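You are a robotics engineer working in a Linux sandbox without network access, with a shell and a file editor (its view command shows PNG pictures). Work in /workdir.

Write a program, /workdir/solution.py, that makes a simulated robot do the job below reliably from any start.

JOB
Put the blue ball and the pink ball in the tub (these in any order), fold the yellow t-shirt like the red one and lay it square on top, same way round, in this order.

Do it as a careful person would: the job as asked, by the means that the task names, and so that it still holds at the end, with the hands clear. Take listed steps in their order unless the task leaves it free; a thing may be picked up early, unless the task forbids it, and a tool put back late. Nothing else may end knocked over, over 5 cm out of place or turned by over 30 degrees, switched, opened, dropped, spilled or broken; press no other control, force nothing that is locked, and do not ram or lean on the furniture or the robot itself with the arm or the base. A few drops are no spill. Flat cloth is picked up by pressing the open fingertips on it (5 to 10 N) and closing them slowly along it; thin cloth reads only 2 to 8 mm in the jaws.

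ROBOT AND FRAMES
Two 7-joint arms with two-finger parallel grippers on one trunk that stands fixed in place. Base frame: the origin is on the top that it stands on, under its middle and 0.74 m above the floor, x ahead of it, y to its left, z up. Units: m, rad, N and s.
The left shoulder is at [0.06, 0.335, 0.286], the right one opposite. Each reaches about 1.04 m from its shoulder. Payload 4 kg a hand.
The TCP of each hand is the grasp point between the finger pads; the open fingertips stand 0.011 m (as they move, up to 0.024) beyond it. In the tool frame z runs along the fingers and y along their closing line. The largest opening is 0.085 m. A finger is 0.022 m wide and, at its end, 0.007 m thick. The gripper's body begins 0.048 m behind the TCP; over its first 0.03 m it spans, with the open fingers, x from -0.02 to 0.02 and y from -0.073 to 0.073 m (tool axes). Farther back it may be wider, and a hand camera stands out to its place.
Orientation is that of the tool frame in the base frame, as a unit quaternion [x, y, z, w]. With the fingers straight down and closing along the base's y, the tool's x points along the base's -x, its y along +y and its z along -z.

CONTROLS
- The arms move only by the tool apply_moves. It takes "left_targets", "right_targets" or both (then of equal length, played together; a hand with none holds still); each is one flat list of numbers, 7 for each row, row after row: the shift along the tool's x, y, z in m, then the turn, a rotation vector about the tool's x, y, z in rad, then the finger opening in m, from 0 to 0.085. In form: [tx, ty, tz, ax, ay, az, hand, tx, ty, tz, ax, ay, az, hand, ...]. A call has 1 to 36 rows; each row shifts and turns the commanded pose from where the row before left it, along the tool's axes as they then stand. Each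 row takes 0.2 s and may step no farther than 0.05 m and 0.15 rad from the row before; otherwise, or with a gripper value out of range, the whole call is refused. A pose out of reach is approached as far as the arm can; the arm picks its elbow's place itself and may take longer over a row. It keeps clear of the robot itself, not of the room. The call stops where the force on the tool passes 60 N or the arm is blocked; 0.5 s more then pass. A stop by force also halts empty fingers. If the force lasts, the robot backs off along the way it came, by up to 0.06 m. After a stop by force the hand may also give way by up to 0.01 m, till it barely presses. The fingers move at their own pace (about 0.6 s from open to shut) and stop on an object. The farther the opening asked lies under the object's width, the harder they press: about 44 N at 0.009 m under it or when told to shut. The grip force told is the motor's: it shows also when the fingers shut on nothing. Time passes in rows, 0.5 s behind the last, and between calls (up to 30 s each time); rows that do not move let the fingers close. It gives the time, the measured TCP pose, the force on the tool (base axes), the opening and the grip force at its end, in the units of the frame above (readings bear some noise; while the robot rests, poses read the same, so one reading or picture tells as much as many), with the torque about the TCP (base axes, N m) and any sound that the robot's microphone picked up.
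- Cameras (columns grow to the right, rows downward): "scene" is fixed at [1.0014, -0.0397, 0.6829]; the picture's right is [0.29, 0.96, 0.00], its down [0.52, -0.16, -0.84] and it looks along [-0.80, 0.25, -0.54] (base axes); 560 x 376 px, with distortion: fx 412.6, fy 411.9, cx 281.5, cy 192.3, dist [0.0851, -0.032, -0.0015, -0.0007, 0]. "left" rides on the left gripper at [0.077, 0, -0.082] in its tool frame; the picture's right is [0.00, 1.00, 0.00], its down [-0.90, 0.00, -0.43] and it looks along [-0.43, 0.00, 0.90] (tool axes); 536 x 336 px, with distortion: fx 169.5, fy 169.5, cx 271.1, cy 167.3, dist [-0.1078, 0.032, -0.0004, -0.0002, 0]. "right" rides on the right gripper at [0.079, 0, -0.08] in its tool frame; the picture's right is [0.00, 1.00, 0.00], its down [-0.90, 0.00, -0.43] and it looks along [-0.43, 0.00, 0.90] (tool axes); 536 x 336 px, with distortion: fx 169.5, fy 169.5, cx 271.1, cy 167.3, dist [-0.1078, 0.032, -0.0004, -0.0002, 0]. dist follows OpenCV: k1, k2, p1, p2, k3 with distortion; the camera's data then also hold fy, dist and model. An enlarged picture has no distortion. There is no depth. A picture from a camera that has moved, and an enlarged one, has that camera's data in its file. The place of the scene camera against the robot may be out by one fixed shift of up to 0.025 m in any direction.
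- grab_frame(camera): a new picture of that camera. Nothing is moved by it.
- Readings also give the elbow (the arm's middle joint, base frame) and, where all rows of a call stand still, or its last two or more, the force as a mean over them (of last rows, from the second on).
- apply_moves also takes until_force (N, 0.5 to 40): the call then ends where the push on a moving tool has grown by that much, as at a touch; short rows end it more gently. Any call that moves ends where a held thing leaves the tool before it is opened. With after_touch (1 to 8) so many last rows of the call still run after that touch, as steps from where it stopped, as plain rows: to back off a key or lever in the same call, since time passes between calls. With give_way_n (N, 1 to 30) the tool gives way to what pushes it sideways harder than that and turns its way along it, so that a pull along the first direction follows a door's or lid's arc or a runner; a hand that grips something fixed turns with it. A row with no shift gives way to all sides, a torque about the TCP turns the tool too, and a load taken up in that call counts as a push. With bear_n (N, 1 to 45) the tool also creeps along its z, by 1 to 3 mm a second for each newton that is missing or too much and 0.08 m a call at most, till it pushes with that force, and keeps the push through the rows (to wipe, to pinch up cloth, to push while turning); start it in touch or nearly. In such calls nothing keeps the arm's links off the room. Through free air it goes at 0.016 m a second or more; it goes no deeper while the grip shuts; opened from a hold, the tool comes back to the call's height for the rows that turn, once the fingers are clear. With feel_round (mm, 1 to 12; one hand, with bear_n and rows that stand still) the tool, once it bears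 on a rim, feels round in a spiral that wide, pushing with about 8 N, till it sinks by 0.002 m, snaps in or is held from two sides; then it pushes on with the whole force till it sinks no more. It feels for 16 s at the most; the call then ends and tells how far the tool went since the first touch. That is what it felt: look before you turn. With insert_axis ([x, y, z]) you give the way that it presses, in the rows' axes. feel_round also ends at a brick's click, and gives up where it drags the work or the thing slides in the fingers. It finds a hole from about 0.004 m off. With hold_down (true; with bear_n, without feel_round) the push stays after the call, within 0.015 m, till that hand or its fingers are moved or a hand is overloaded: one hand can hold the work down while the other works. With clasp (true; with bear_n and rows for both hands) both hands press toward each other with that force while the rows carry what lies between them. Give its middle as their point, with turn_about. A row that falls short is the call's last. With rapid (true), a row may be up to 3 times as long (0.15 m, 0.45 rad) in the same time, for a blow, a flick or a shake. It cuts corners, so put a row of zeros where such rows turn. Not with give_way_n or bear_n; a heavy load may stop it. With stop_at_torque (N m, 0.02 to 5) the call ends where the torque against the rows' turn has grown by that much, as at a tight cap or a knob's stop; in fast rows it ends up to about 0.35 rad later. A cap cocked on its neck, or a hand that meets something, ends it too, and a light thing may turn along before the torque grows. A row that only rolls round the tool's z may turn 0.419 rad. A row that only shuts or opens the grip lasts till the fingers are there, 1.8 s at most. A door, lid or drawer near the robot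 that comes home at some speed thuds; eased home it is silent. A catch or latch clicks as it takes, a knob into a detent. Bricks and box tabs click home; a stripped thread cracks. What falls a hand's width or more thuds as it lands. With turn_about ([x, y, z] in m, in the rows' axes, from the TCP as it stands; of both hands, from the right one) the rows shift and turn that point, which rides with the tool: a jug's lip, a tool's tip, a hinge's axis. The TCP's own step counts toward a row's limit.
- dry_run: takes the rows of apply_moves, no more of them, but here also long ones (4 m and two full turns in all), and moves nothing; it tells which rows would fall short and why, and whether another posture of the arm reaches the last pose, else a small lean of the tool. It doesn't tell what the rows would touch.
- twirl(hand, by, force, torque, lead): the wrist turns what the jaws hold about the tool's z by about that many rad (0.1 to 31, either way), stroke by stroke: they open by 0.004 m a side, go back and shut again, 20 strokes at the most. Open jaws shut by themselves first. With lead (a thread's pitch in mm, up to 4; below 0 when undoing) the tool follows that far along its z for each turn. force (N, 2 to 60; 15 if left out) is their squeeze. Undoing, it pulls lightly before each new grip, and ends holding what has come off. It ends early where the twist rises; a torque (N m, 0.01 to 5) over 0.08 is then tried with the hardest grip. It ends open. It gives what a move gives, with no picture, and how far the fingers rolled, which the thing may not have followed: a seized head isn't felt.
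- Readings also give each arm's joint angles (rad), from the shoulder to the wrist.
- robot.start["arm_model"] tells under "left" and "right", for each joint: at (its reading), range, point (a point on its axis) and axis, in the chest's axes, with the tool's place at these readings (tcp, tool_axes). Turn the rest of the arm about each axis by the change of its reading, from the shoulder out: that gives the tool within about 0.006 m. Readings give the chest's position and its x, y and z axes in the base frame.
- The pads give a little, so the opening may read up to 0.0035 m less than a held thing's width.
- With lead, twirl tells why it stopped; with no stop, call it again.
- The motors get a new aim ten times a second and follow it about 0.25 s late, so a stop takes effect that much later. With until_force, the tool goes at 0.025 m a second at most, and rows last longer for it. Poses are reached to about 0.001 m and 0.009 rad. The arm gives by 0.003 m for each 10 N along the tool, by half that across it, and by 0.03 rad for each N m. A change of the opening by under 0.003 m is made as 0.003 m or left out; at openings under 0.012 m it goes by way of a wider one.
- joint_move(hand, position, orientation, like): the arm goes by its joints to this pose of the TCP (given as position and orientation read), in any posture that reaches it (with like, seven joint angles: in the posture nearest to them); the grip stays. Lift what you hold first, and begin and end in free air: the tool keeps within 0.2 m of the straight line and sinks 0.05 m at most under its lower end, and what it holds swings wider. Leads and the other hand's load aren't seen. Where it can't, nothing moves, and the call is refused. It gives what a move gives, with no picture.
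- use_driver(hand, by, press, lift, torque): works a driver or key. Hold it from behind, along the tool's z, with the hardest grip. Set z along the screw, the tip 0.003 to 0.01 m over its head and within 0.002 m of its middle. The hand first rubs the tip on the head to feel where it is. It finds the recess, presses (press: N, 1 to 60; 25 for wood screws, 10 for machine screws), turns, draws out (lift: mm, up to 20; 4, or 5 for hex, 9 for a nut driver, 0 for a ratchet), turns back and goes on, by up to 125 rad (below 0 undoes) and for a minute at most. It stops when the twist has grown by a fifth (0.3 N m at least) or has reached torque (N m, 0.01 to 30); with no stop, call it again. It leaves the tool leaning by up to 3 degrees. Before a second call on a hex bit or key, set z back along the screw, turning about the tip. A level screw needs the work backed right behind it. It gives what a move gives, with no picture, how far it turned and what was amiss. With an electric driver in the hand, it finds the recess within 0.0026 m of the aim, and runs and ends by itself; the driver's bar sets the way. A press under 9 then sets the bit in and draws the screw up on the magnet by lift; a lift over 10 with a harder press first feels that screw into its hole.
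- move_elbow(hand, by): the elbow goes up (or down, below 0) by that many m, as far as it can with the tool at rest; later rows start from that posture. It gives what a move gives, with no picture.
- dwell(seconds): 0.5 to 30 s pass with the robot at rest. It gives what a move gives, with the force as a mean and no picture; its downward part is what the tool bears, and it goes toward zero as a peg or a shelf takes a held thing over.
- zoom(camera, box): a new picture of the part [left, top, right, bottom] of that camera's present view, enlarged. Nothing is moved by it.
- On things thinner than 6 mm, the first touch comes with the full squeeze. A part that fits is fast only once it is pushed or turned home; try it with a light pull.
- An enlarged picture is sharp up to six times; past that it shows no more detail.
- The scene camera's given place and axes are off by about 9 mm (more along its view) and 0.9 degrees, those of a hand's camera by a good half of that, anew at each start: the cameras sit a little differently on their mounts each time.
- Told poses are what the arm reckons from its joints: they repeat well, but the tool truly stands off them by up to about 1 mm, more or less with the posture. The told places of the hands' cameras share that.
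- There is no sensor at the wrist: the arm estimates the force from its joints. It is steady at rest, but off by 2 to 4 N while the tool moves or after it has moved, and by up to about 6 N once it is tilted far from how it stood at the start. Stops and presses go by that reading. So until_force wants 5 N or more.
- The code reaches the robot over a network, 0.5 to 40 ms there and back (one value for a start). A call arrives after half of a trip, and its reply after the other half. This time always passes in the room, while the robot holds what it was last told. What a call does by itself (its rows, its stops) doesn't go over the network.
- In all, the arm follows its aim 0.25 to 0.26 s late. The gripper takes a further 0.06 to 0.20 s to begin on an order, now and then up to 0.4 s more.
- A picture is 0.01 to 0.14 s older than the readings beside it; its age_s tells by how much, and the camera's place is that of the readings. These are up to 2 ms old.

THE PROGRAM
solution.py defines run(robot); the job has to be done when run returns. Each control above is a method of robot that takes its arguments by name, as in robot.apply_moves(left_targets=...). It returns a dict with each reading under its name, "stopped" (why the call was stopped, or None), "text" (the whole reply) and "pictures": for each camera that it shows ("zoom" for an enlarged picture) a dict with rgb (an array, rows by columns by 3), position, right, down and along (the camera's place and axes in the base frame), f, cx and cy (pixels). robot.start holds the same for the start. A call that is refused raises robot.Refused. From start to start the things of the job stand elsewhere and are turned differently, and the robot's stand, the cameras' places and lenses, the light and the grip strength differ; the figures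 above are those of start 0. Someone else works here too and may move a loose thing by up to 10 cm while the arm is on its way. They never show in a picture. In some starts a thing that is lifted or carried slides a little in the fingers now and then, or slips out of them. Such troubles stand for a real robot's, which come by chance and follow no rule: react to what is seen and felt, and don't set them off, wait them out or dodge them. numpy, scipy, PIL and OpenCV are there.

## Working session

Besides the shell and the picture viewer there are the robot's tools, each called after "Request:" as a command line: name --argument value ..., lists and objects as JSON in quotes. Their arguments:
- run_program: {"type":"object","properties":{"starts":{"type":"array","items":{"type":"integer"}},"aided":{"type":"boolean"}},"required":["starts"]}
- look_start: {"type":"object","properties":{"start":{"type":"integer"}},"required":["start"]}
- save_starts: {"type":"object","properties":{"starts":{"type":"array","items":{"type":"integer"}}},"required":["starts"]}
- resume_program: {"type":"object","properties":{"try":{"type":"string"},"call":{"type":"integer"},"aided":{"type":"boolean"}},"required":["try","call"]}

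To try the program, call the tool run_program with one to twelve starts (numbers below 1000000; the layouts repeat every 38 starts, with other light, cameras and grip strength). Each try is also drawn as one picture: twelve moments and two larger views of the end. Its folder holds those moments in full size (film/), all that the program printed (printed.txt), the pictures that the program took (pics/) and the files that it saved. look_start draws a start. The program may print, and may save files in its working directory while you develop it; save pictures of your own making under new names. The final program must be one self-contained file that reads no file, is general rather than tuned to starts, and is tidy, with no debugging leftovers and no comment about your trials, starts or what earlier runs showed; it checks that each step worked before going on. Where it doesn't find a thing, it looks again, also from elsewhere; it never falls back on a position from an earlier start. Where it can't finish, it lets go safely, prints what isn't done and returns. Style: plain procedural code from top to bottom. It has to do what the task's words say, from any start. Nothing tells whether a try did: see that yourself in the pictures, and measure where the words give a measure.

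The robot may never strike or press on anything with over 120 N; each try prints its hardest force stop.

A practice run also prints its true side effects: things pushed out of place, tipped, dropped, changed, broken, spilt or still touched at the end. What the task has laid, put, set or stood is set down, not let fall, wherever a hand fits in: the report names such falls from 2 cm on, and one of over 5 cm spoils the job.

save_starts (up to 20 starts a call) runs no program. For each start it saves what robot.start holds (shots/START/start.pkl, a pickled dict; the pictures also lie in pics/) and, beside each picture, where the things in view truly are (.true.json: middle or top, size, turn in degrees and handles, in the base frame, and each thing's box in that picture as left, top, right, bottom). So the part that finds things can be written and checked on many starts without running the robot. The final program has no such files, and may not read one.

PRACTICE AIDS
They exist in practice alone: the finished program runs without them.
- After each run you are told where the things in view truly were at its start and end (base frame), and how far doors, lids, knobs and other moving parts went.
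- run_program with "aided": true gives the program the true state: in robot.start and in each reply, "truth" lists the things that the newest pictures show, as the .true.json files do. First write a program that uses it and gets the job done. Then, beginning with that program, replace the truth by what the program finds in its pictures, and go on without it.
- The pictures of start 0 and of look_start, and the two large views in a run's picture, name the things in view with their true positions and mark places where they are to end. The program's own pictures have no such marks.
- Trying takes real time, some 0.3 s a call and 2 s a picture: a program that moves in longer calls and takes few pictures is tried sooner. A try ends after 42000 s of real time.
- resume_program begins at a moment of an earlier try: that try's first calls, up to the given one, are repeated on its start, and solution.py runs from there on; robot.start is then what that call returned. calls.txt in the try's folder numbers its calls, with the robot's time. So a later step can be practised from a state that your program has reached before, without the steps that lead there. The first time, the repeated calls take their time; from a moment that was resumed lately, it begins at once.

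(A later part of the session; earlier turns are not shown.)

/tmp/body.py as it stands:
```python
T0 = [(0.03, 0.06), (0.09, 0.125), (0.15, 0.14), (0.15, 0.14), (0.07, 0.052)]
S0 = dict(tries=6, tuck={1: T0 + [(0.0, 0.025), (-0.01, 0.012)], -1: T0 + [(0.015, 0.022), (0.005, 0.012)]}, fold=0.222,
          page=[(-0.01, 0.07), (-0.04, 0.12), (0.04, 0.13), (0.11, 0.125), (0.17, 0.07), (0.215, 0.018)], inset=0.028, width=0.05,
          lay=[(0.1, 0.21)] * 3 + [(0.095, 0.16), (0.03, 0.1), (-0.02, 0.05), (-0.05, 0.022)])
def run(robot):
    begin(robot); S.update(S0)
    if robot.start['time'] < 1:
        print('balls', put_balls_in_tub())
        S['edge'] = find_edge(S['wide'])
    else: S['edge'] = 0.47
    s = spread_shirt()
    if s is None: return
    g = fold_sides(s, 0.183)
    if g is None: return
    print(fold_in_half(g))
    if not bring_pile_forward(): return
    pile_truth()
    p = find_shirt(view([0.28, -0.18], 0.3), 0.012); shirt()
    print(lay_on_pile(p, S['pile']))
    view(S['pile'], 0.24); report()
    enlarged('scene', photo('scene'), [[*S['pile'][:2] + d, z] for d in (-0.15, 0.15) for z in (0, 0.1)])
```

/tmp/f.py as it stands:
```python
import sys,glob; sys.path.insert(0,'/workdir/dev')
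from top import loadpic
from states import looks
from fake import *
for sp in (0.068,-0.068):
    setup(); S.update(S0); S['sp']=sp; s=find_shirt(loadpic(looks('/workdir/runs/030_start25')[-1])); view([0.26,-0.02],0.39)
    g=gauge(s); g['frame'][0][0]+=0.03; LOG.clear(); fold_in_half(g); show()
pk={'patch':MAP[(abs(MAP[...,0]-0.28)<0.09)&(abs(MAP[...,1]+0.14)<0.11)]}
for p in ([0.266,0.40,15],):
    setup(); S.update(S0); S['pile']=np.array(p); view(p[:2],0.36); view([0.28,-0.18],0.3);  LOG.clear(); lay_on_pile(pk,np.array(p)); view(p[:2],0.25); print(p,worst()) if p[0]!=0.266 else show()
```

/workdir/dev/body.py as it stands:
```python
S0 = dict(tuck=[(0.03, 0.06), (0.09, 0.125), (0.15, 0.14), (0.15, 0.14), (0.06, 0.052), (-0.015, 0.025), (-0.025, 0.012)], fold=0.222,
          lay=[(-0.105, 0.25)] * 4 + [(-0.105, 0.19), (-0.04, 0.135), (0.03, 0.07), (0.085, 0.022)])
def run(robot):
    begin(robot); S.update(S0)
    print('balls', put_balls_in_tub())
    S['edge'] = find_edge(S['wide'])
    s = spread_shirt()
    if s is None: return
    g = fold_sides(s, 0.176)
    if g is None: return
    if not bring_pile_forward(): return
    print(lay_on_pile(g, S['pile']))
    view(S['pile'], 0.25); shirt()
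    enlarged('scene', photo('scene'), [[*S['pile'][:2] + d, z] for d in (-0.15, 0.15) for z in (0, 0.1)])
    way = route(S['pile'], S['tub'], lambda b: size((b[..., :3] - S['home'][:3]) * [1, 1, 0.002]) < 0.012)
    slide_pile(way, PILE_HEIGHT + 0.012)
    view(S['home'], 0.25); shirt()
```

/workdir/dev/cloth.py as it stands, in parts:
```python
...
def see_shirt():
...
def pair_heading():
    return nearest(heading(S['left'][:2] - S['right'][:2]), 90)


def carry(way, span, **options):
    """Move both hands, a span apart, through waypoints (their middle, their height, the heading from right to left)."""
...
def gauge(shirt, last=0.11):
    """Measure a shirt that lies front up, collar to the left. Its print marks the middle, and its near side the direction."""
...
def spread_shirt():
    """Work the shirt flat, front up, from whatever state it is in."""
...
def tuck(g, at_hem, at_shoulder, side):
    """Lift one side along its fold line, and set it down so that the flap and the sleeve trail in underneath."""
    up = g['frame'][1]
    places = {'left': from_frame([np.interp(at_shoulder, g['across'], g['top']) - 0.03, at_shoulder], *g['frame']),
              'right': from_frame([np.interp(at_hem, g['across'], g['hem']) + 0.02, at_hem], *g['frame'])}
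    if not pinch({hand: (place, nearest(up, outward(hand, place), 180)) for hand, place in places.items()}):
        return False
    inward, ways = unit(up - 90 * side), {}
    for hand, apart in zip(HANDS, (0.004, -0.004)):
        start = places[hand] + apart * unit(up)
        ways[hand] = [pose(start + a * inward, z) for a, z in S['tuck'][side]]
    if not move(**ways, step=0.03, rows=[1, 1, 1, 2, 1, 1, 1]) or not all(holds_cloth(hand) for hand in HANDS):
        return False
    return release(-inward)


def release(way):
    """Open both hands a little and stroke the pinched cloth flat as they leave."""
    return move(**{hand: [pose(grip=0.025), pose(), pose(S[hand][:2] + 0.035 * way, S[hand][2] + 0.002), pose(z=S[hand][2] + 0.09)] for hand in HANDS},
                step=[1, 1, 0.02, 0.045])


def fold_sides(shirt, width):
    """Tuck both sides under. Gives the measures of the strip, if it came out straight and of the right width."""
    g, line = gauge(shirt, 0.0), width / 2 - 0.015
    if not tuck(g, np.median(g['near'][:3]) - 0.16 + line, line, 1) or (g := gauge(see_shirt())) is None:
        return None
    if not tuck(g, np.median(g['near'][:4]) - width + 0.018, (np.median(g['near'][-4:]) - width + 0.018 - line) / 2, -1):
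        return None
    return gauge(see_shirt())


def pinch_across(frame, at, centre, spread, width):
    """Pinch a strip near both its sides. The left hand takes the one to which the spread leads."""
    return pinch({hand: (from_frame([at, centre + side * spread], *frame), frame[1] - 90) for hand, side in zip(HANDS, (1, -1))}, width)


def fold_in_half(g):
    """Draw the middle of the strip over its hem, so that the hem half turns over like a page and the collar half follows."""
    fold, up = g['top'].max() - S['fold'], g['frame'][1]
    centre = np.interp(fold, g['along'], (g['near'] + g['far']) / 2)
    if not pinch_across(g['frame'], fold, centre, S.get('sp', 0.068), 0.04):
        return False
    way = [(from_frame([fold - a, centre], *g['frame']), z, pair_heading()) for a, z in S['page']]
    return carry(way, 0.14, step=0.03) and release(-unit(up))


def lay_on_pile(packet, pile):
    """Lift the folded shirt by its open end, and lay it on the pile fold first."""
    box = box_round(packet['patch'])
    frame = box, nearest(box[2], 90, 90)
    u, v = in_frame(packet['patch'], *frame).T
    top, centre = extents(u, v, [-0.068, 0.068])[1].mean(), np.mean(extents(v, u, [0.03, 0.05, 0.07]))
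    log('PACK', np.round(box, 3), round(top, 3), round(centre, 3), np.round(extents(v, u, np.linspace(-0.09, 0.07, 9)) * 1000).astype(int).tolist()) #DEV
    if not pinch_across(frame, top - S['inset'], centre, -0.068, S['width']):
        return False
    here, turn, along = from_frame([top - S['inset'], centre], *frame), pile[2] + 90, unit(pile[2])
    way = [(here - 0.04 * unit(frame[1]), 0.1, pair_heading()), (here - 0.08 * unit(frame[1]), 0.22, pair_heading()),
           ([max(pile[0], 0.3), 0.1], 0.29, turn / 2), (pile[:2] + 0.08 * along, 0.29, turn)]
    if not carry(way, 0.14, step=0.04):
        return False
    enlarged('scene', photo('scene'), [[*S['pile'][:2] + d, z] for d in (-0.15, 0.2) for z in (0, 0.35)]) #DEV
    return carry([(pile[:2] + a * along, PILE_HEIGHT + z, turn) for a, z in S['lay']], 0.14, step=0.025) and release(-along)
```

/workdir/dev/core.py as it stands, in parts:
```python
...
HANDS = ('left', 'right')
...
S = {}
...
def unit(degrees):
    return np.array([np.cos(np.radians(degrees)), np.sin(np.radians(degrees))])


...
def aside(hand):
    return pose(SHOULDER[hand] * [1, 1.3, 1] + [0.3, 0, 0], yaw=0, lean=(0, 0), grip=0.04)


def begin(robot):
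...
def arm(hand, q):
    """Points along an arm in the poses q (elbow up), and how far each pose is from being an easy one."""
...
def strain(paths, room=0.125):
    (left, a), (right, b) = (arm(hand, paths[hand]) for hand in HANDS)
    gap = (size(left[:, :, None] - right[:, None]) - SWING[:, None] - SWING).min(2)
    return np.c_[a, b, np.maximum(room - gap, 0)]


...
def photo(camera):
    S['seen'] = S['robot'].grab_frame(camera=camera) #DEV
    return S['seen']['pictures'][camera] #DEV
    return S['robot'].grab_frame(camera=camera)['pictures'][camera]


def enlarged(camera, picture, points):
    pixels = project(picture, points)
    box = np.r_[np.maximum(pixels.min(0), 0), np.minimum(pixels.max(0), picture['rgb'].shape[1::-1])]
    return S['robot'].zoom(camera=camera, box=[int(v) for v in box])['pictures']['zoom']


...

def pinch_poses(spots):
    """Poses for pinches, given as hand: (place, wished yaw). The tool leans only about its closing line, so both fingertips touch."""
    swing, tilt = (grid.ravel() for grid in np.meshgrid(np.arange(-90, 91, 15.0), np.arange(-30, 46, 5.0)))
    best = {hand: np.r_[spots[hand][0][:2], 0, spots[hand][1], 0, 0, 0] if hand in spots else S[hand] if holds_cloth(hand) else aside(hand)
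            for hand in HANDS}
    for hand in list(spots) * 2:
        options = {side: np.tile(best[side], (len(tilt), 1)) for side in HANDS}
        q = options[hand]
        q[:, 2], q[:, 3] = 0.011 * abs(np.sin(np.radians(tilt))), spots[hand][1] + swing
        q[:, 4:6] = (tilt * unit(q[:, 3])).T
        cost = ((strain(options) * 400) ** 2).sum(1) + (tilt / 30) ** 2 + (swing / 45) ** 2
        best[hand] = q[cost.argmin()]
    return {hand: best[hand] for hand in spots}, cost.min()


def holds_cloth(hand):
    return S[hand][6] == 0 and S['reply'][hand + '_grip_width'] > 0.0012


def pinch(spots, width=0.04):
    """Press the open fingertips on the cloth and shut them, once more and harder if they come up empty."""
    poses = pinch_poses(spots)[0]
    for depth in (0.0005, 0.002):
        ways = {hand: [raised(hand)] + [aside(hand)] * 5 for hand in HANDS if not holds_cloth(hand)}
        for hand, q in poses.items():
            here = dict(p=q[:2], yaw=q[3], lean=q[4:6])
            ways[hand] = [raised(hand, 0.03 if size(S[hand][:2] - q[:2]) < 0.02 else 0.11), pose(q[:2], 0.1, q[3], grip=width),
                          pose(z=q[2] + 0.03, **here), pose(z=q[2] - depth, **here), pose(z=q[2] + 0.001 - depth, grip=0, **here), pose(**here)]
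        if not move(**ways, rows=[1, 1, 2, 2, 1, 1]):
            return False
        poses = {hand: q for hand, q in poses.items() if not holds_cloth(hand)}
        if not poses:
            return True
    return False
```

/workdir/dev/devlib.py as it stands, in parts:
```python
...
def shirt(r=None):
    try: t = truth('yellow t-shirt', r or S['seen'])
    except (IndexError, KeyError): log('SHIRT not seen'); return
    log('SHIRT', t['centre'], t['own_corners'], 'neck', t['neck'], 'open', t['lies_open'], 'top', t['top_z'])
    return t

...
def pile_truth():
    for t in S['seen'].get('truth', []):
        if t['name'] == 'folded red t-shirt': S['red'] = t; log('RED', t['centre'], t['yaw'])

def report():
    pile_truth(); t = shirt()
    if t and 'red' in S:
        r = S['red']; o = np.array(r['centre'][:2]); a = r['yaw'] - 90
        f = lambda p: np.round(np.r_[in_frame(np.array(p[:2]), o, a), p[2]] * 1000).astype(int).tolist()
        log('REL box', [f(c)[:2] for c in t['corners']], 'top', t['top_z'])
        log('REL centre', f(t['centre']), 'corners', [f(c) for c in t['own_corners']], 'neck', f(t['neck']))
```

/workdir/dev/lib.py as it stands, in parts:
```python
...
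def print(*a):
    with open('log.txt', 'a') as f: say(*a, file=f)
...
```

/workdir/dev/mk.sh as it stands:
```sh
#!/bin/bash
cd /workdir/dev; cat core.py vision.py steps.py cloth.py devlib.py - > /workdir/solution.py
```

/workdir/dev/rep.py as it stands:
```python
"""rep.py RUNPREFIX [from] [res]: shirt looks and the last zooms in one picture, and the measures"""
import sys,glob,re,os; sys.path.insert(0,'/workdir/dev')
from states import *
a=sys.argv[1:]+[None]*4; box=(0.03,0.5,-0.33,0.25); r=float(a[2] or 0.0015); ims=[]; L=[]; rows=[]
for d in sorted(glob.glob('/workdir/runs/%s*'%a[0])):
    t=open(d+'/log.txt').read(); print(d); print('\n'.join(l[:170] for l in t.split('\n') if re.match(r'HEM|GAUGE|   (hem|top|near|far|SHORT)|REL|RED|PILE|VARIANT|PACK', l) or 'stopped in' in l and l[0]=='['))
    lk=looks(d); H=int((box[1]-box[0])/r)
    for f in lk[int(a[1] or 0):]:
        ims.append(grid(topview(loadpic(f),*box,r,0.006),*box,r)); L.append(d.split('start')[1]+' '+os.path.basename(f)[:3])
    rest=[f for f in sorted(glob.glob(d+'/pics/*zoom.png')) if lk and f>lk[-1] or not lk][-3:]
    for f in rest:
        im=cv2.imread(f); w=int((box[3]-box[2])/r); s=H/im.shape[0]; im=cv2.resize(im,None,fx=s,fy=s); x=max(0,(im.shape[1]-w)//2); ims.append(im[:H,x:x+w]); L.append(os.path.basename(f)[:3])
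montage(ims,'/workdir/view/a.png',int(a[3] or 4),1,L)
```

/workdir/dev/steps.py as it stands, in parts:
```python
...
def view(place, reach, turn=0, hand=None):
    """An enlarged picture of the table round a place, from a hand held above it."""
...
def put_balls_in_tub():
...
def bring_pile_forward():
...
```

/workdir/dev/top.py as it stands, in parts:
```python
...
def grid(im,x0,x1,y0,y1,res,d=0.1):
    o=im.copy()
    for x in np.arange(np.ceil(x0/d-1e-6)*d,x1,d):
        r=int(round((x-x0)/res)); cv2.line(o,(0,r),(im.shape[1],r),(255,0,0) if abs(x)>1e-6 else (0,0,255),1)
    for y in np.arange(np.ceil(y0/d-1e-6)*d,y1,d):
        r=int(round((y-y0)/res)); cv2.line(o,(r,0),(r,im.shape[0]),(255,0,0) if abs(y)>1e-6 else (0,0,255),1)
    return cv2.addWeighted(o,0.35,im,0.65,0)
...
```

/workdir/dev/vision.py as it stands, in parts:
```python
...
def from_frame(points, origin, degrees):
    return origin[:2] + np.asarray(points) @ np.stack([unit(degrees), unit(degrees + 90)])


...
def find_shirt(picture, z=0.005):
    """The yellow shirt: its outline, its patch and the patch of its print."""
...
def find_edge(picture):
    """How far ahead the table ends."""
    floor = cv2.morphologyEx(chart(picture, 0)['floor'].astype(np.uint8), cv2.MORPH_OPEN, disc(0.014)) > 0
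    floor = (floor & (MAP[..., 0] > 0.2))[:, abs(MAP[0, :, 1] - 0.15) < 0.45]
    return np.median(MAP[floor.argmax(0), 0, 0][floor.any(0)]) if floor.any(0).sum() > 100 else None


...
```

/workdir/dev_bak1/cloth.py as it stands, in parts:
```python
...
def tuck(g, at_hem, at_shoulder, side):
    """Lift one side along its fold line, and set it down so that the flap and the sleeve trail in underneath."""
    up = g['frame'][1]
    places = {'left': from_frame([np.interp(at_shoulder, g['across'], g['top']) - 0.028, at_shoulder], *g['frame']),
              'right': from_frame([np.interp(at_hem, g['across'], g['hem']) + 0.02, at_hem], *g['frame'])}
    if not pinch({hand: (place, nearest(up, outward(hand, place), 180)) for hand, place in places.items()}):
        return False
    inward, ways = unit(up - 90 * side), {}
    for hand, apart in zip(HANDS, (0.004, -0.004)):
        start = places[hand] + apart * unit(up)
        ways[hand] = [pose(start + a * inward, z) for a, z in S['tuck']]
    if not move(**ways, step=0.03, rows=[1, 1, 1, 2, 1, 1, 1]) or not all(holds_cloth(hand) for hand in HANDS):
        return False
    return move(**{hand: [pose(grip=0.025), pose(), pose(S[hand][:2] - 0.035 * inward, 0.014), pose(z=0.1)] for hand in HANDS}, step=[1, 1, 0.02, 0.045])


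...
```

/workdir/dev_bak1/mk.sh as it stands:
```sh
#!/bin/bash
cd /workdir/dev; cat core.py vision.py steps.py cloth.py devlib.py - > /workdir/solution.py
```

```bash
cd /workdir/dev; python3 - <<'E'
s=open('core.py').read()
a=s.index('def pinch_poses'); b=s.index('def holds_cloth')
s=s[:a]+'''def pinch_poses(spots):
    """Poses for pinches, given as hand: (place, wished yaw). The tool leans only about its closing line, so both fingertips touch."""
    swing, tilt = (grid.ravel() for grid in np.meshgrid(np.arange(-90, 91, 15.0), np.arange(-30, 46, 5.0)))
    options = {hand: np.array([np.r_[S[hand] if holds_cloth(hand) else aside(hand), 0]]) for hand in HANDS}
    for hand, (place, yaw) in spots.items():
        q = np.c_[np.tile(place[:2], (len(tilt), 1)), 0.011 * abs(np.sin(np.radians(tilt))), yaw + swing, (tilt * unit(yaw + swing)).T,
                  0 * tilt, (tilt / 30) ** 2 + (swing / 35) ** 2]
        options[hand] = q[(((arm(hand, q)[1] * 400) ** 2).sum(1) + q[:, 7]).argsort()[:60]]
    picks = np.meshgrid(*(range(len(options[hand])) for hand in HANDS))
    pairs = {hand: options[hand][pick.ravel()] for hand, pick in zip(HANDS, picks)}
    cost = ((strain(pairs) * 400) ** 2).sum(1) + pairs['left'][:, 7] + pairs['right'][:, 7]
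    return {hand: pairs[hand][cost.argmin(), :7] for hand in spots}, cost.min()


'''+s[b:]
open('core.py','w').write(s)
E
./mk.sh < /tmp/body.py; python3 /tmp/f.py | head -8
```

```text
[t=13.9 n=19 strain 0.000@37]  L [0.206, -0.031, 0.004] yaw -1 lean [20.0, -1.0] R [0.341, -0.034, 0.002] yaw -1 lean [-10.0, 0.0]
[t=17.8 n=17 strain 0.000@37]  L [0.198, -0.246, 0.018] yaw -1 lean [18.0, -10.0] R [0.338, -0.249, 0.018] yaw -1 lean [-8.0, 1.0]
[t=19.5 n=6 strain 0.000@33]  L [0.197, -0.281, 0.108] yaw -1 lean [16.0, -18.0] R [0.337, -0.284, 0.108] yaw -1 lean [-9.0, 2.0]
[t=13.9 n=19 strain 0.000@36]  L [0.341, -0.034, 0.002] yaw -1 lean [-10.0, 0.0] R [0.206, -0.031, 0.004] yaw -1 lean [20.0, -1.0]
[t=18.6 n=21 strain 0.081@15]  L [0.338, -0.249, 0.018] yaw -1 lean [-27.0, -11.0] R [0.198, -0.246, 0.018] yaw -1 lean [67.0, -45.0]
[t=20.5 n=7 strain 0.018@17]  L [0.337, -0.284, 0.108] yaw -1 lean [-24.0, -14.0] R [0.197, -0.281, 0.108] yaw -1 lean [77.0, -56.0]
PACK [ 0.28  -0.14  90.     0.222  0.178] 0.11 -0.0 [[-88, -88, -88, -88, -88, -88, -88, -88, -88], [88, 88, 88, 88, 88, 88, 88, 88, 88]]
[t=15.2 n=20 strain 0.012@3]  L [0.348, -0.058, 0.003] yaw 0 lean [-15.0, -0.0] R [0.212, -0.058, 0.003] yaw -15 lean [14.0, -4.0]
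```

Request:
resume_program --try "runs/030_start25" --call 55 --aided true

```text
start 25: the program ran to its end; ended at 240 s after 53 calls; force stops 0; side effects: ld pile was pushed out of place; picture: runs/031_start25/film.png
truly, at the start (base frame, m): blue ball middle [0.311, 0.327, 0.024], turned 6.0 degrees; tub top [0.38, 0.583, 0.004], turned 82.0 degrees; pink ball middle [0.336, 0.225, 0.024], turned -5.0 degrees; yellow t-shirt middle [0.276, -0.096, 0.029], its own corners (two of the hem, then the upper outer ends) [[0.345, -0.065, 0.002], [0.314, -0.058, 0.001], [0.224, -0.13, 0.001], [0.357, -0.026, 0.002]], the middle of its top edge [0.344, -0.114, 0.036], 22% lying open; tub middle [0.38, 0.583, 0.015], turned 82.0 degrees; folded red t-shirt middle [0.127, 0.548, 0.031], turned 101.0 degrees; folded green t-shirt middle [0.116, 0.536, 0.01], turned 99.0 degrees
truly, at the end (base frame, m): blue ball middle [0.383, 0.618, 0.028], turned 79.0 degrees; tub top [0.379, 0.585, 0.004], turned 82.0 degrees; pink ball middle [0.381, 0.545, 0.028], turned -62.0 degrees; yellow t-shirt middle [0.335, 0.365, 0.045], its own corners (two of the hem, then the upper outer ends) [[0.388, 0.22, 0.002], [0.422, 0.263, 0.002], [0.29, 0.482, 0.01], [0.333, 0.342, 0.042]], the middle of its top edge [0.217, 0.344, 0.043], 36% lying open; folded red t-shirt middle [0.284, 0.372, 0.031], turned 106.0 degrees; folded green t-shirt middle [0.274, 0.359, 0.01], turned 103.0 degrees
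True
True
```

```bash
cd /workdir/dev; python3 rep.py 031 1; awk '/^GAUGE/{n++} n>=4' /workdir/runs/031_start25/log.txt | grep -E "^     [LR]|SHIRT|^\[" | cut -c1-150 | sed 's/ real [0-9]*s//; s/ err \[[^]]*\]//; s/ q7.*//' | awk 'NR<=9 || /SHIRT/ || /w=0.00/ || /w=0.01/'
```

```text
/workdir/runs/031_start25
GAUGE [ 0.279 -0.024] 90 print 0.0041 
   hem [-216, -216, -218, -220, -222, -222, -222, -224, -224, -226, -226, -226, -226] 
   top [180, 184, 188, 198, 200, 196, 194, 192, 192, 196, 204, 196, 188] 
   near [163, 163, 165, 165, 163, 163, 163, 165, 165, 167, 167, 165] 
   far [-159, -153, -151, -155, -155, -153, -153, -155, -155, -155, -155, -157]
GAUGE [ 0.279 -0.024] 90 print 0.0041 
   hem [-216, -216, -218, -220, -222, -222, -222, -224, -224, -226, -226, -226, -226] 
   top [180, 184, 188, 198, 200, 196, 194, 192, 192, 196, 204, 196, 188] 
   near [163, 163, 165, 165, 163, 163, 163, 165, 165, 167, 167, 165] 
   far [-159, -153, -151, -155, -155, -153, -153, -155, -155, -155, -155, -157]
GAUGE [ 0.251 -0.019] 87 print 0.0039 
   hem [-225, -226, -227, -228, -230, -231, -231, -232, -235, -244, -242, -243, -239] 
   top [177, 184, 190, 193, 202, 196, 191, 188, 186, 187, 188, 194, 185] 
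   near [92, 89, 84, 84, 83, 82, 83, 83, 84, 85, 90, 94] 
   far [-155, -149, -154, -153, -152, -154, -153, -154, -153, -185, -212, -203]
GAUGE [ 0.253 -0.017] 87 print 0.0043 
   hem [-234, -235, -236, -236, -239, -240, -239, -240, -241, -243, -246, -245, -233] 
   top [0, 185, 189, 192, 201, 193, 192, 193, 188, 191, 196, 190, 0] 
   near [85, 84, 85, 83, 83, 82, 82, 83, 83, 84, 84, 85] 
   far [-92, -89, -85, -81, -80, -78, -79, -79, -78, -78, -79, -77]
PILE [ 0.131  0.547 12.339  0.208  0.176]
PILE [ 0.282  0.371 16.39   0.21   0.176]
RED [0.284, 0.372, 0.031] 106.0
PACK [ 0.242 -0.171 88.781  0.221  0.187] 0.1 -0.0 [[-86, -87, -91, -91, -90, -92, -89, -91, -92], [84, 83, 87, 90, 92, 92, 91, 89, 90]]
RED [0.284, 0.372, 0.031] 106.0
REL box [[175, -131], [69, 133], [-73, 89], [7, -190]] top 0.097
REL centre [47, -21, 45] corners [[58, -175, 2], [103, -143, 2], [36, 104, 10], [39, -42, 42]] neck [-72, -8, 43]
[t=173.6 n=6 strain 0.000@0] 
     L [0.286, 0.24, 0.208] yaw -1 lean [9.0, -3.0] w=0.0409 F=[-0.4, 0.2, 0.6]
     R [0.25, -0.029, 0.255] yaw -1 lean [-2.0, 3.0] w=0.0661 F=[-1.8, 1.1, 1.4]
[t=179.7 n=8 strain 0.000@37] 
     L [0.183, -0.035, 0.067] yaw -3 lean [20.0, -3.0] w=0.0409 F=[0.4, -0.1, 0.2]
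     R [0.318, -0.042, 0.066] yaw -3 lean [-11.0, 2.0] w=0.0399 F=[-1.3, 2.6, -0.2]
[t=181.2 n=5 strain 0.000@0] 
     L [0.183, -0.035, 0.004] yaw -3 lean [20.0, -1.0] w=0.0021 F=[0.1, -0.8, -0.1]
     R [0.318, -0.042, 0.002] yaw -3 lean [-10.0, 1.0] w=0.0049 F=[-1.1, 0.6, 6.3]
     L [0.169, -0.249, 0.018] yaw -3 lean [18.0, -10.0] w=0.0021 F=[1.8, 0.0, -0.7]
     R [0.309, -0.256, 0.018] yaw -3 lean [-9.0, 2.0] w=0.0046 F=[-1.0, 2.1, 1.4]
SHIRT [0.248, -0.188, 0.017] [[0.221, -0.218, 0.001], [0.27, -0.206, 0.001], [0.226, -0.148, 0.021], [0.247, -0.143, 0.004]] neck [0.246, -0.072, 0.00
     L [0.312, -0.1, 0.005] yaw -1 lean [-25.0, 1.0] w=0.0073 F=[-1.4, -2.8, 6.8]
     R [0.176, -0.097, 0.002] yaw -46 lean [7.0, -7.0] w=0.0053 F=[1.3, 0.3, 6.1]
     L [0.339, 0.46, 0.29] yaw 106 lean [-7.0, -5.0] w=0.0028 F=[0.3, -3.7, -1.1]
     R [0.379, 0.326, 0.29] yaw 61 lean [8.0, 18.0] w=0.0046 F=[-0.9, 3.0, 0.7]
     L [0.215, 0.424, 0.064] yaw 106 lean [-10.0, -8.0] w=0.0028 F=[1.3, -1.8, 0.1]
     R [0.254, 0.29, 0.064] yaw 61 lean [5.0, 14.0] w=0.0046 F=[-1.7, 2.8, 2.7]
SHIRT [0.335, 0.365, 0.045] [[0.388, 0.22, 0.002], [0.422, 0.263, 0.002], [0.29, 0.482, 0.01], [0.333, 0.342, 0.042]] neck [0.217, 0.344, 0.043] open 
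```

View /workdir/view/a.png

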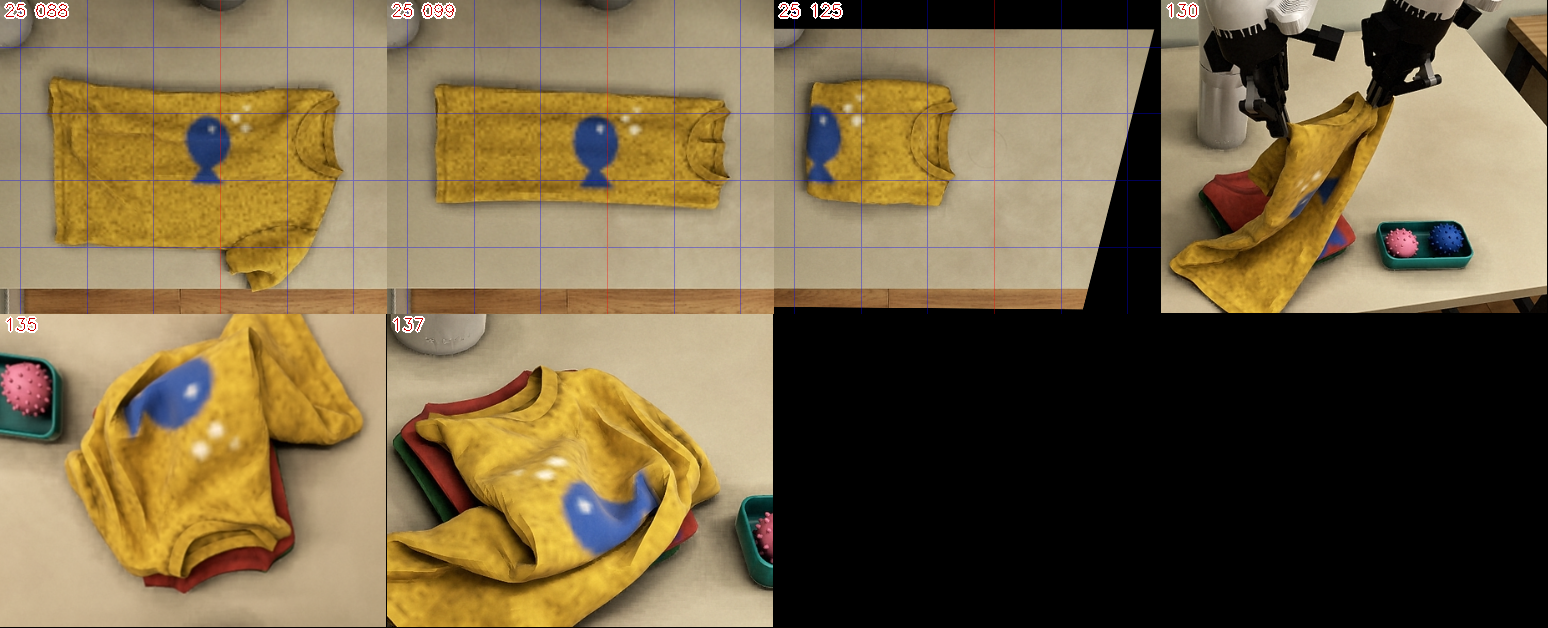

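```bash
cd /workdir/dev; python3 - <<'E'
import pickle, numpy as np
T=pickle.load(open('T.pkl','rb'))
k=list(T)[0]; print(type(T[k]), T[k] if len(str(T[k]))<700 else str(T[k])[:700])
E
```

```text
<class 'dict'> {'blue ball': {'name': 'blue ball', 'centre': [0.358, 0.517, 0.024], 'size': [0.051, 0.051, 0.048], 'yaw': 163.0, 'tilt': 0, 'foot_top_z': [0.0, 0.048], 'box': [284, 89, 311, 116]}, 'pink ball': {'name': 'pink ball', 'centre': [0.341, 0.338, 0.024], 'size': [0.051, 0.051, 0.048], 'yaw': 61.0, 'tilt': 0, 'foot_top_z': [0.0, 0.048], 'box': [191, 78, 220, 107]}, 'yellow t-shirt': {'name': 'yellow t-shirt', 'centre': [0.253, -0.112, 0.029], 'corners': [[0.364, -0.07, 0.004], [0.238, 0.024, 0.002], [0.138, -0.104, 0.01], [0.242, -0.212, 0.031]], 'top_z': 0.097, 'own_corners': [[0.327, -0.099, 0.002], [0.299, -0.085, 0.001], [0.194, -0.132, 0.001], [0.349, -0.065, 0.002]], 'lies_open': 0.23, 'neck
```

```bash
cd /workdir/dev; python3 - <<'E'
import pickle, numpy as np
T=pickle.load(open('T.pkl','rb'))
E={**{k:0.415 for k in (0,23,24,26,27,30,37)},**{k:0.37 for k in (5,7,21)},**{k:0.32 for k in (2,10)}}
for k in sorted(T):
    t=T[k]; f=lambda n:(t[n]['centre'][0],t[n]['centre'][1],t[n].get('yaw',0)) if n in t else (np.nan,)*3
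    r=f('folded red t-shirt'); u=f('tub'); y=f('yellow t-shirt')
    print(f"{k}: E{E.get(k,0.47)} P {r[0]:.2f} {r[1]:.2f} {r[2]-90:.0f} T {u[0]:.2f} {u[1]:.2f} {u[2]:.0f} Y {y[0]:.2f} {y[1]:.2f}", end=' | ' if k%2==0 else '\n')
E
```

```text
0: E0.415 P 0.13 0.52 14 T 0.36 0.66 86 Y 0.25 -0.11 | 1: E0.47 P 0.08 0.63 27 T 0.32 0.73 67 Y 0.23 -0.06
2: E0.32 P 0.04 0.52 1 T 0.24 0.67 100 Y 0.18 -0.09 | 3: E0.47 P 0.09 0.66 -9 T 0.35 0.75 86 Y 0.24 -0.00
4: E0.47 P 0.13 0.68 -8 T 0.37 0.71 96 Y 0.20 -0.04 | 5: E0.37 P 0.11 0.55 9 T 0.24 0.76 72 Y 0.15 -0.09
6: E0.47 P 0.23 0.66 -2 T 0.42 0.65 -97 Y 0.26 -0.05 | 7: E0.37 P 0.08 0.58 -22 T 0.29 0.57 95 Y 0.19 -0.16
8: E0.47 P 0.20 0.53 -7 T 0.33 0.75 85 Y 0.29 -0.08 | 9: E0.47 P 0.13 0.59 29 T 0.36 0.70 58 Y 0.21 -0.07
10: E0.32 P 0.02 0.56 34 T 0.23 0.68 95 Y 0.12 -0.13 | 11: E0.47 P 0.12 0.67 -9 T 0.35 0.73 76 Y 0.21 0.01
12: E0.47 P 0.09 0.60 19 T 0.34 0.72 81 Y 0.22 -0.03 | 13: E0.47 P 0.18 0.60 3 T 0.40 0.69 92 Y 0.30 -0.07
14: E0.47 P 0.09 0.59 16 T 0.32 0.70 126 Y 0.30 -0.08 | 15: E0.47 P 0.14 0.57 17 T 0.35 0.61 92 Y 0.23 -0.16
16: E0.47 P 0.12 0.55 19 T 0.34 0.59 108 Y 0.21 -0.12 | 17: E0.47 P 0.13 0.55 -8 T 0.33 0.72 90 Y 0.29 -0.04
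18: E0.47 P 0.15 0.57 6 T 0.38 0.71 94 Y 0.30 -0.02 | 19: E0.47 P nan nan nan T 0.54 -0.77 -20 Y 0.10 -0.16
20: E0.47 P 0.08 0.56 17 T 0.33 0.62 96 Y 0.29 -0.15 | 21: E0.37 P 0.07 0.55 10 T 0.28 0.70 -119 Y 0.20 -0.09
22: E0.47 P 0.09 0.55 27 T 0.32 0.61 116 Y 0.25 -0.19 | 23: E0.415 P 0.10 0.54 2 T 0.34 0.57 72 Y 0.22 -0.10
24: E0.415 P 0.10 0.69 -3 T 0.34 0.77 93 Y 0.21 0.04 | 25: E0.47 P 0.13 0.55 11 T 0.38 0.58 82 Y 0.28 -0.10
26: E0.415 P 0.05 0.58 -22 T 0.32 0.70 98 Y 0.27 -0.09 | 27: E0.415 P 0.16 0.59 -9 T 0.36 0.64 -84 Y 0.29 -0.06
28: E0.47 P 0.15 0.56 23 T 0.37 0.57 118 Y 0.21 -0.14 | 29: E0.47 P 0.17 0.56 -17 T 0.40 0.54 92 Y 0.22 -0.10
30: E0.415 P 0.11 0.51 -10 T 0.30 0.60 91 Y 0.20 -0.11 | 31: E0.47 P 0.14 0.56 -8 T 0.37 0.59 120 Y 0.27 -0.17
32: E0.47 P 0.15 0.56 20 T 0.37 0.56 77 Y 0.24 -0.10 | 33: E0.47 P 0.09 0.59 -20 T 0.40 0.70 91 Y 0.21 -0.06
34: E0.47 P 0.11 0.57 -10 T 0.35 0.73 65 Y 0.26 -0.12 | 35: E0.47 P 0.09 0.54 -31 T 0.36 0.72 110 Y 0.30 -0.09
36: E0.47 P 0.18 0.59 22 T 0.41 0.59 84 Y 0.28 -0.22 | 37: E0.415 P 0.04 0.51 2 T 0.24 0.48 96 Y 0.26 -0.23
```

```bash
cd /workdir/dev; awk '/^GAUGE/{n++} n>=4' /workdir/runs/031_start25/log.txt | grep -E "w=0.0021" | head -1; python3 - <<'E'
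s=open('cloth.py').read()
a=s.index('def fold_in_half'); b=s.index('def lay_on_pile')
s=s[:a]+'''def draw_along(g, at, path):
    """Pinch the strip across, take that line through a path (along the strip, up) and let go."""
    centre = np.interp(at, g['along'], (g['near'] + g['far']) / 2)
    return (pinch_across(g['frame'], at, centre, 0.062, 0.04)
            and carry([(from_frame([at + a, centre], *g['frame']), z, pair_heading()) for a, z in path], 0.128, step=0.03) and release(-unit(g['frame'][1])))


def fold_in_half(g):
    """Tuck the hem under, then roll the lower half in after it. No end ever hangs free, so the side folds stay shut."""
    if not draw_along(g, np.median(g['hem']) + 0.085, S['cuff']) or (g := gauge(see_shirt())) is None:
        return False
    return draw_along(g, g['top'].max() - S['fold'], S['page'])


'''+s[b:]
s=s.replace("for a, z in S['tuck'][side]]","for a, z in S['tuck']]").replace("width / 2 - 0.015","width / 2 - 0.007").replace("width + 0.018","width + 0.008")
open('cloth.py','w').write(s)
s=open('core.py').read()
s=s.replace("def pinch(spots, width=0.04):","def pinch(spots, width=0.04, press=0.0005):").replace("for depth in (0.0005, 0.002):","for depth in (press, press + 0.0015):")
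open('core.py','w').write(s)
s=open('cloth.py').read()
s=s.replace("for hand, side in zip(HANDS, (1, -1))}, width)","for hand, side in zip(HANDS, (1, -1))}, width, 0.002)")
open('cloth.py','w').write(s)
E
cat > /tmp/body.py <<'E'
S0 = dict(tries=6, tuck=[(0.03, 0.06), (0.09, 0.125), (0.15, 0.14), (0.15, 0.14), (0.07, 0.052), (0.015, 0.022), (0.005, 0.012)], fold=0.222,
          cuff=[(0.02, 0.05), (0.06, 0.085), (0.095, 0.095), (0.095, 0.095), (0.055, 0.04), (0.015, 0.02), (0.005, 0.014)],
          page=[(0.01, 0.07), (-0.02, 0.11), (-0.10, 0.12), (-0.16, 0.105), (-0.21, 0.06), (-0.25, 0.02)], inset=0.033, width=0.06,
          lay=[(0.1, 0.21)] * 3 + [(0.095, 0.16), (0.03, 0.1), (-0.02, 0.05), (-0.05, 0.022)])
def run(robot):
    begin(robot); S.update(S0)
    if robot.start['time'] < 1:
        print('balls', put_balls_in_tub())
        S['edge'] = find_edge(S['wide'])
    else: S['edge'] = 0.47
    s = spread_shirt()
    if s is None: return
    g = fold_sides(s, 0.17)
    if g is None: return
    print(fold_in_half(g))
    if not bring_pile_forward(): return
    pile_truth()
    p = find_shirt(view([0.28, -0.18], 0.3), 0.012); shirt()
    print(lay_on_pile(p, S['pile']))
    view(S['pile'], 0.24); report()
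    enlarged('scene', photo('scene'), [[*S['pile'][:2] + d, z] for d in (-0.15, 0.15) for z in (0, 0.1)])
E
./mk.sh < /tmp/body.py
```

```text
     L [0.183, -0.035, 0.004] yaw -3 lean [20.0, -1.0] err [-1.0, 0.0, 1.0] w=0.0021 F=[0.1, -0.8, -0.1] q7=151 elb [0.11, -0.0, -0.02]
```

Request:
resume_program --try "runs/030_start25" --call 55 --aided true

```text
start 25: the program ran to its end; ended at 266 s after 58 calls; force stops 0; side effects: ld pile was pushed out of place; picture: runs/032_start25/film.png
truly, at the start (base frame, m): blue ball middle [0.311, 0.327, 0.024], turned 6.0 degrees; tub top [0.38, 0.583, 0.004], turned 82.0 degrees; pink ball middle [0.336, 0.225, 0.024], turned -5.0 degrees; yellow t-shirt middle [0.276, -0.096, 0.029], its own corners (two of the hem, then the upper outer ends) [[0.345, -0.065, 0.002], [0.314, -0.058, 0.001], [0.224, -0.13, 0.001], [0.357, -0.026, 0.002]], the middle of its top edge [0.344, -0.114, 0.036], 22% lying open; tub middle [0.38, 0.583, 0.015], turned 82.0 degrees; folded red t-shirt middle [0.127, 0.548, 0.031], turned 101.0 degrees; folded green t-shirt middle [0.116, 0.536, 0.01], turned 99.0 degrees
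truly, at the end (base frame, m): blue ball middle [0.383, 0.618, 0.028], turned 79.0 degrees; tub top [0.379, 0.585, 0.004], turned 82.0 degrees; pink ball middle [0.381, 0.545, 0.028], turned -62.0 degrees; yellow t-shirt middle [0.323, 0.367, 0.049], its own corners (two of the hem, then the upper outer ends) [[0.305, 0.301, 0.01], [0.397, 0.315, 0.004], [0.28, 0.472, 0.05], [0.348, 0.325, 0.057]], the middle of its top edge [0.19, 0.364, 0.043], 33% lying open; folded red t-shirt middle [0.269, 0.394, 0.031], turned 106.0 degrees; folded green t-shirt middle [0.257, 0.382, 0.01], turned 103.0 degrees
True
True
```

```bash
cd /workdir/dev; python3 rep.py 032 2 | tail -18; awk '/^GAUGE/{n++} n>=4' /workdir/runs/032_start25/log.txt | grep -E "^     [LR]|SHIRT|^\[" | sed 's/ real [0-9]*s//; s/ err \[[^]]*\]//; s/ q7.*//' | awk '/SHIRT/ || /w=0.00/ || /w=0.01/' | cut -c1-190
```

```text
   far [-158, -151, -155, -157, -155, -156, -154, -154, -154, -185, -205, -197]
GAUGE [ 0.26  -0.016] 90 print 0.0042 
   hem [0, -238, -236, -236, -236, -238, -240, -240, -240, -240, -242, -240, 0] 
   top [0, 186, 188, 192, 200, 192, 190, 184, 184, 188, 196, 192, 138] 
   near [86, 86, 84, 86, 84, 84, 84, 82, 84, 84, 86, 86] 
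   far [-82, -80, -80, -80, -80, -78, -78, -78, -78, -78, -78, -78]
GAUGE [ 0.26  -0.043] 92 print 0.0042 
   hem [0, -178, -201, -207, -198, -184, -171, -165, -164, -160, -159, -157, -148] 
   top [0, 185, 187, 194, 200, 191, 191, 184, 188, 193, 197, 191, 0] 
   near [87, 88, 86, 83, 84, 83, 83, 84, 83, 84, 84, 85] 
   far [-79, -80, -81, -81, -80, -79, -80, -78, -79, -80, -79, -79]
PILE [ 0.132  0.546 11.889  0.208  0.176]
PILE [ 0.268  0.392 16.699  0.21   0.175]
RED [0.269, 0.394, 0.031] 106.0
PACK [ 0.259 -0.235 94.086  0.223  0.179] 0.1 -0.0 [[-89, -88, -87, -87, -88, -85, -85, -85, -84], [78, 81, 83, 86, 88, 87, 86, 84, 83]]
RED [0.269, 0.394, 0.031] 106.0
REL box [[157, -132], [53, 96], [-85, 70], [13, -169]] top 0.093
REL centre [44, -41, 49] corners [[9, -99, 10], [101, -111, 4], [32, 72, 50], [57, -88, 57]] neck [-84, -7, 43]
     L [0.196, -0.169, 0.004] yaw 0 lean [25.0, 0.0] w=0.0038 F=[0.4, -0.6, 5.0]
     R [0.32, -0.169, 0.001] yaw 0 lean [-10.0, -0.0] w=0.0066 F=[-0.7, 1.7, 12.2]
     L [0.194, -0.164, 0.014] yaw 0 lean [20.0, 0.0] w=0.0038 F=[1.7, 0.2, 0.9]
     R [0.322, -0.164, 0.014] yaw 0 lean [-14.0, 0.0] w=0.0063 F=[-1.2, 0.7, 1.3]
SHIRT [0.264, -0.044, 0.011] [[0.238, -0.123, 0.002], [0.299, -0.187, 0.003], [0.267, 0.06, 0.019], [0.263, 0.024, 0.001]] neck [0.253, 0.139, 0.003] open 0.4 top 0.036
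     L [0.197, -0.067, 0.004] yaw 2 lean [25.0, 1.0] w=0.0046 F=[0.9, -2.6, 7.7]
     R [0.321, -0.063, 0.001] yaw 2 lean [-10.0, -0.0] w=0.0056 F=[-1.3, 0.5, 10.1]
     L [0.204, -0.317, 0.02] yaw 2 lean [17.0, -21.0] w=0.0038 F=[1.8, 0.3, -0.1]
     R [0.331, -0.313, 0.02] yaw 2 lean [-15.0, 3.0] w=0.0056 F=[-3.0, 1.3, 1.8]
SHIRT [0.268, -0.256, 0.019] [[0.234, -0.208, 0.002], [0.296, -0.257, 0.003], [0.265, -0.216, 0.023], [0.308, -0.217, 0.002]] neck [0.249, -0.141, 0.002] open 0.24 top 0.046
     L [0.323, -0.163, 0.004] yaw 19 lean [-28.0, -10.0] w=0.0066 F=[-2.2, -1.5, 7.7]
     R [0.187, -0.173, 0.001] yaw 49 lean [-7.0, -8.0] w=0.0059 F=[3.4, -1.1, 14.6]
     L [0.325, 0.482, 0.29] yaw 122 lean [-18.0, -6.0] w=0.0059 F=[0.4, -3.6, -0.6]
     R [0.365, 0.348, 0.29] yaw 152 lean [9.0, 20.0] w=0.0035 F=[-0.7, 1.8, 0.8]
     L [0.2, 0.445, 0.064] yaw 122 lean [-13.0, -5.0] w=0.0063 F=[0.5, -1.8, -0.3]
     R [0.241, 0.311, 0.064] yaw 152 lean [-0.0, 14.0] w=0.0035 F=[-1.5, 2.0, 1.6]
SHIRT [0.323, 0.367, 0.049] [[0.305, 0.301, 0.01], [0.397, 0.315, 0.004], [0.28, 0.472, 0.05], [0.348, 0.325, 0.057]] neck [0.19, 0.364, 0.043] open 0.33 top 0.093
```

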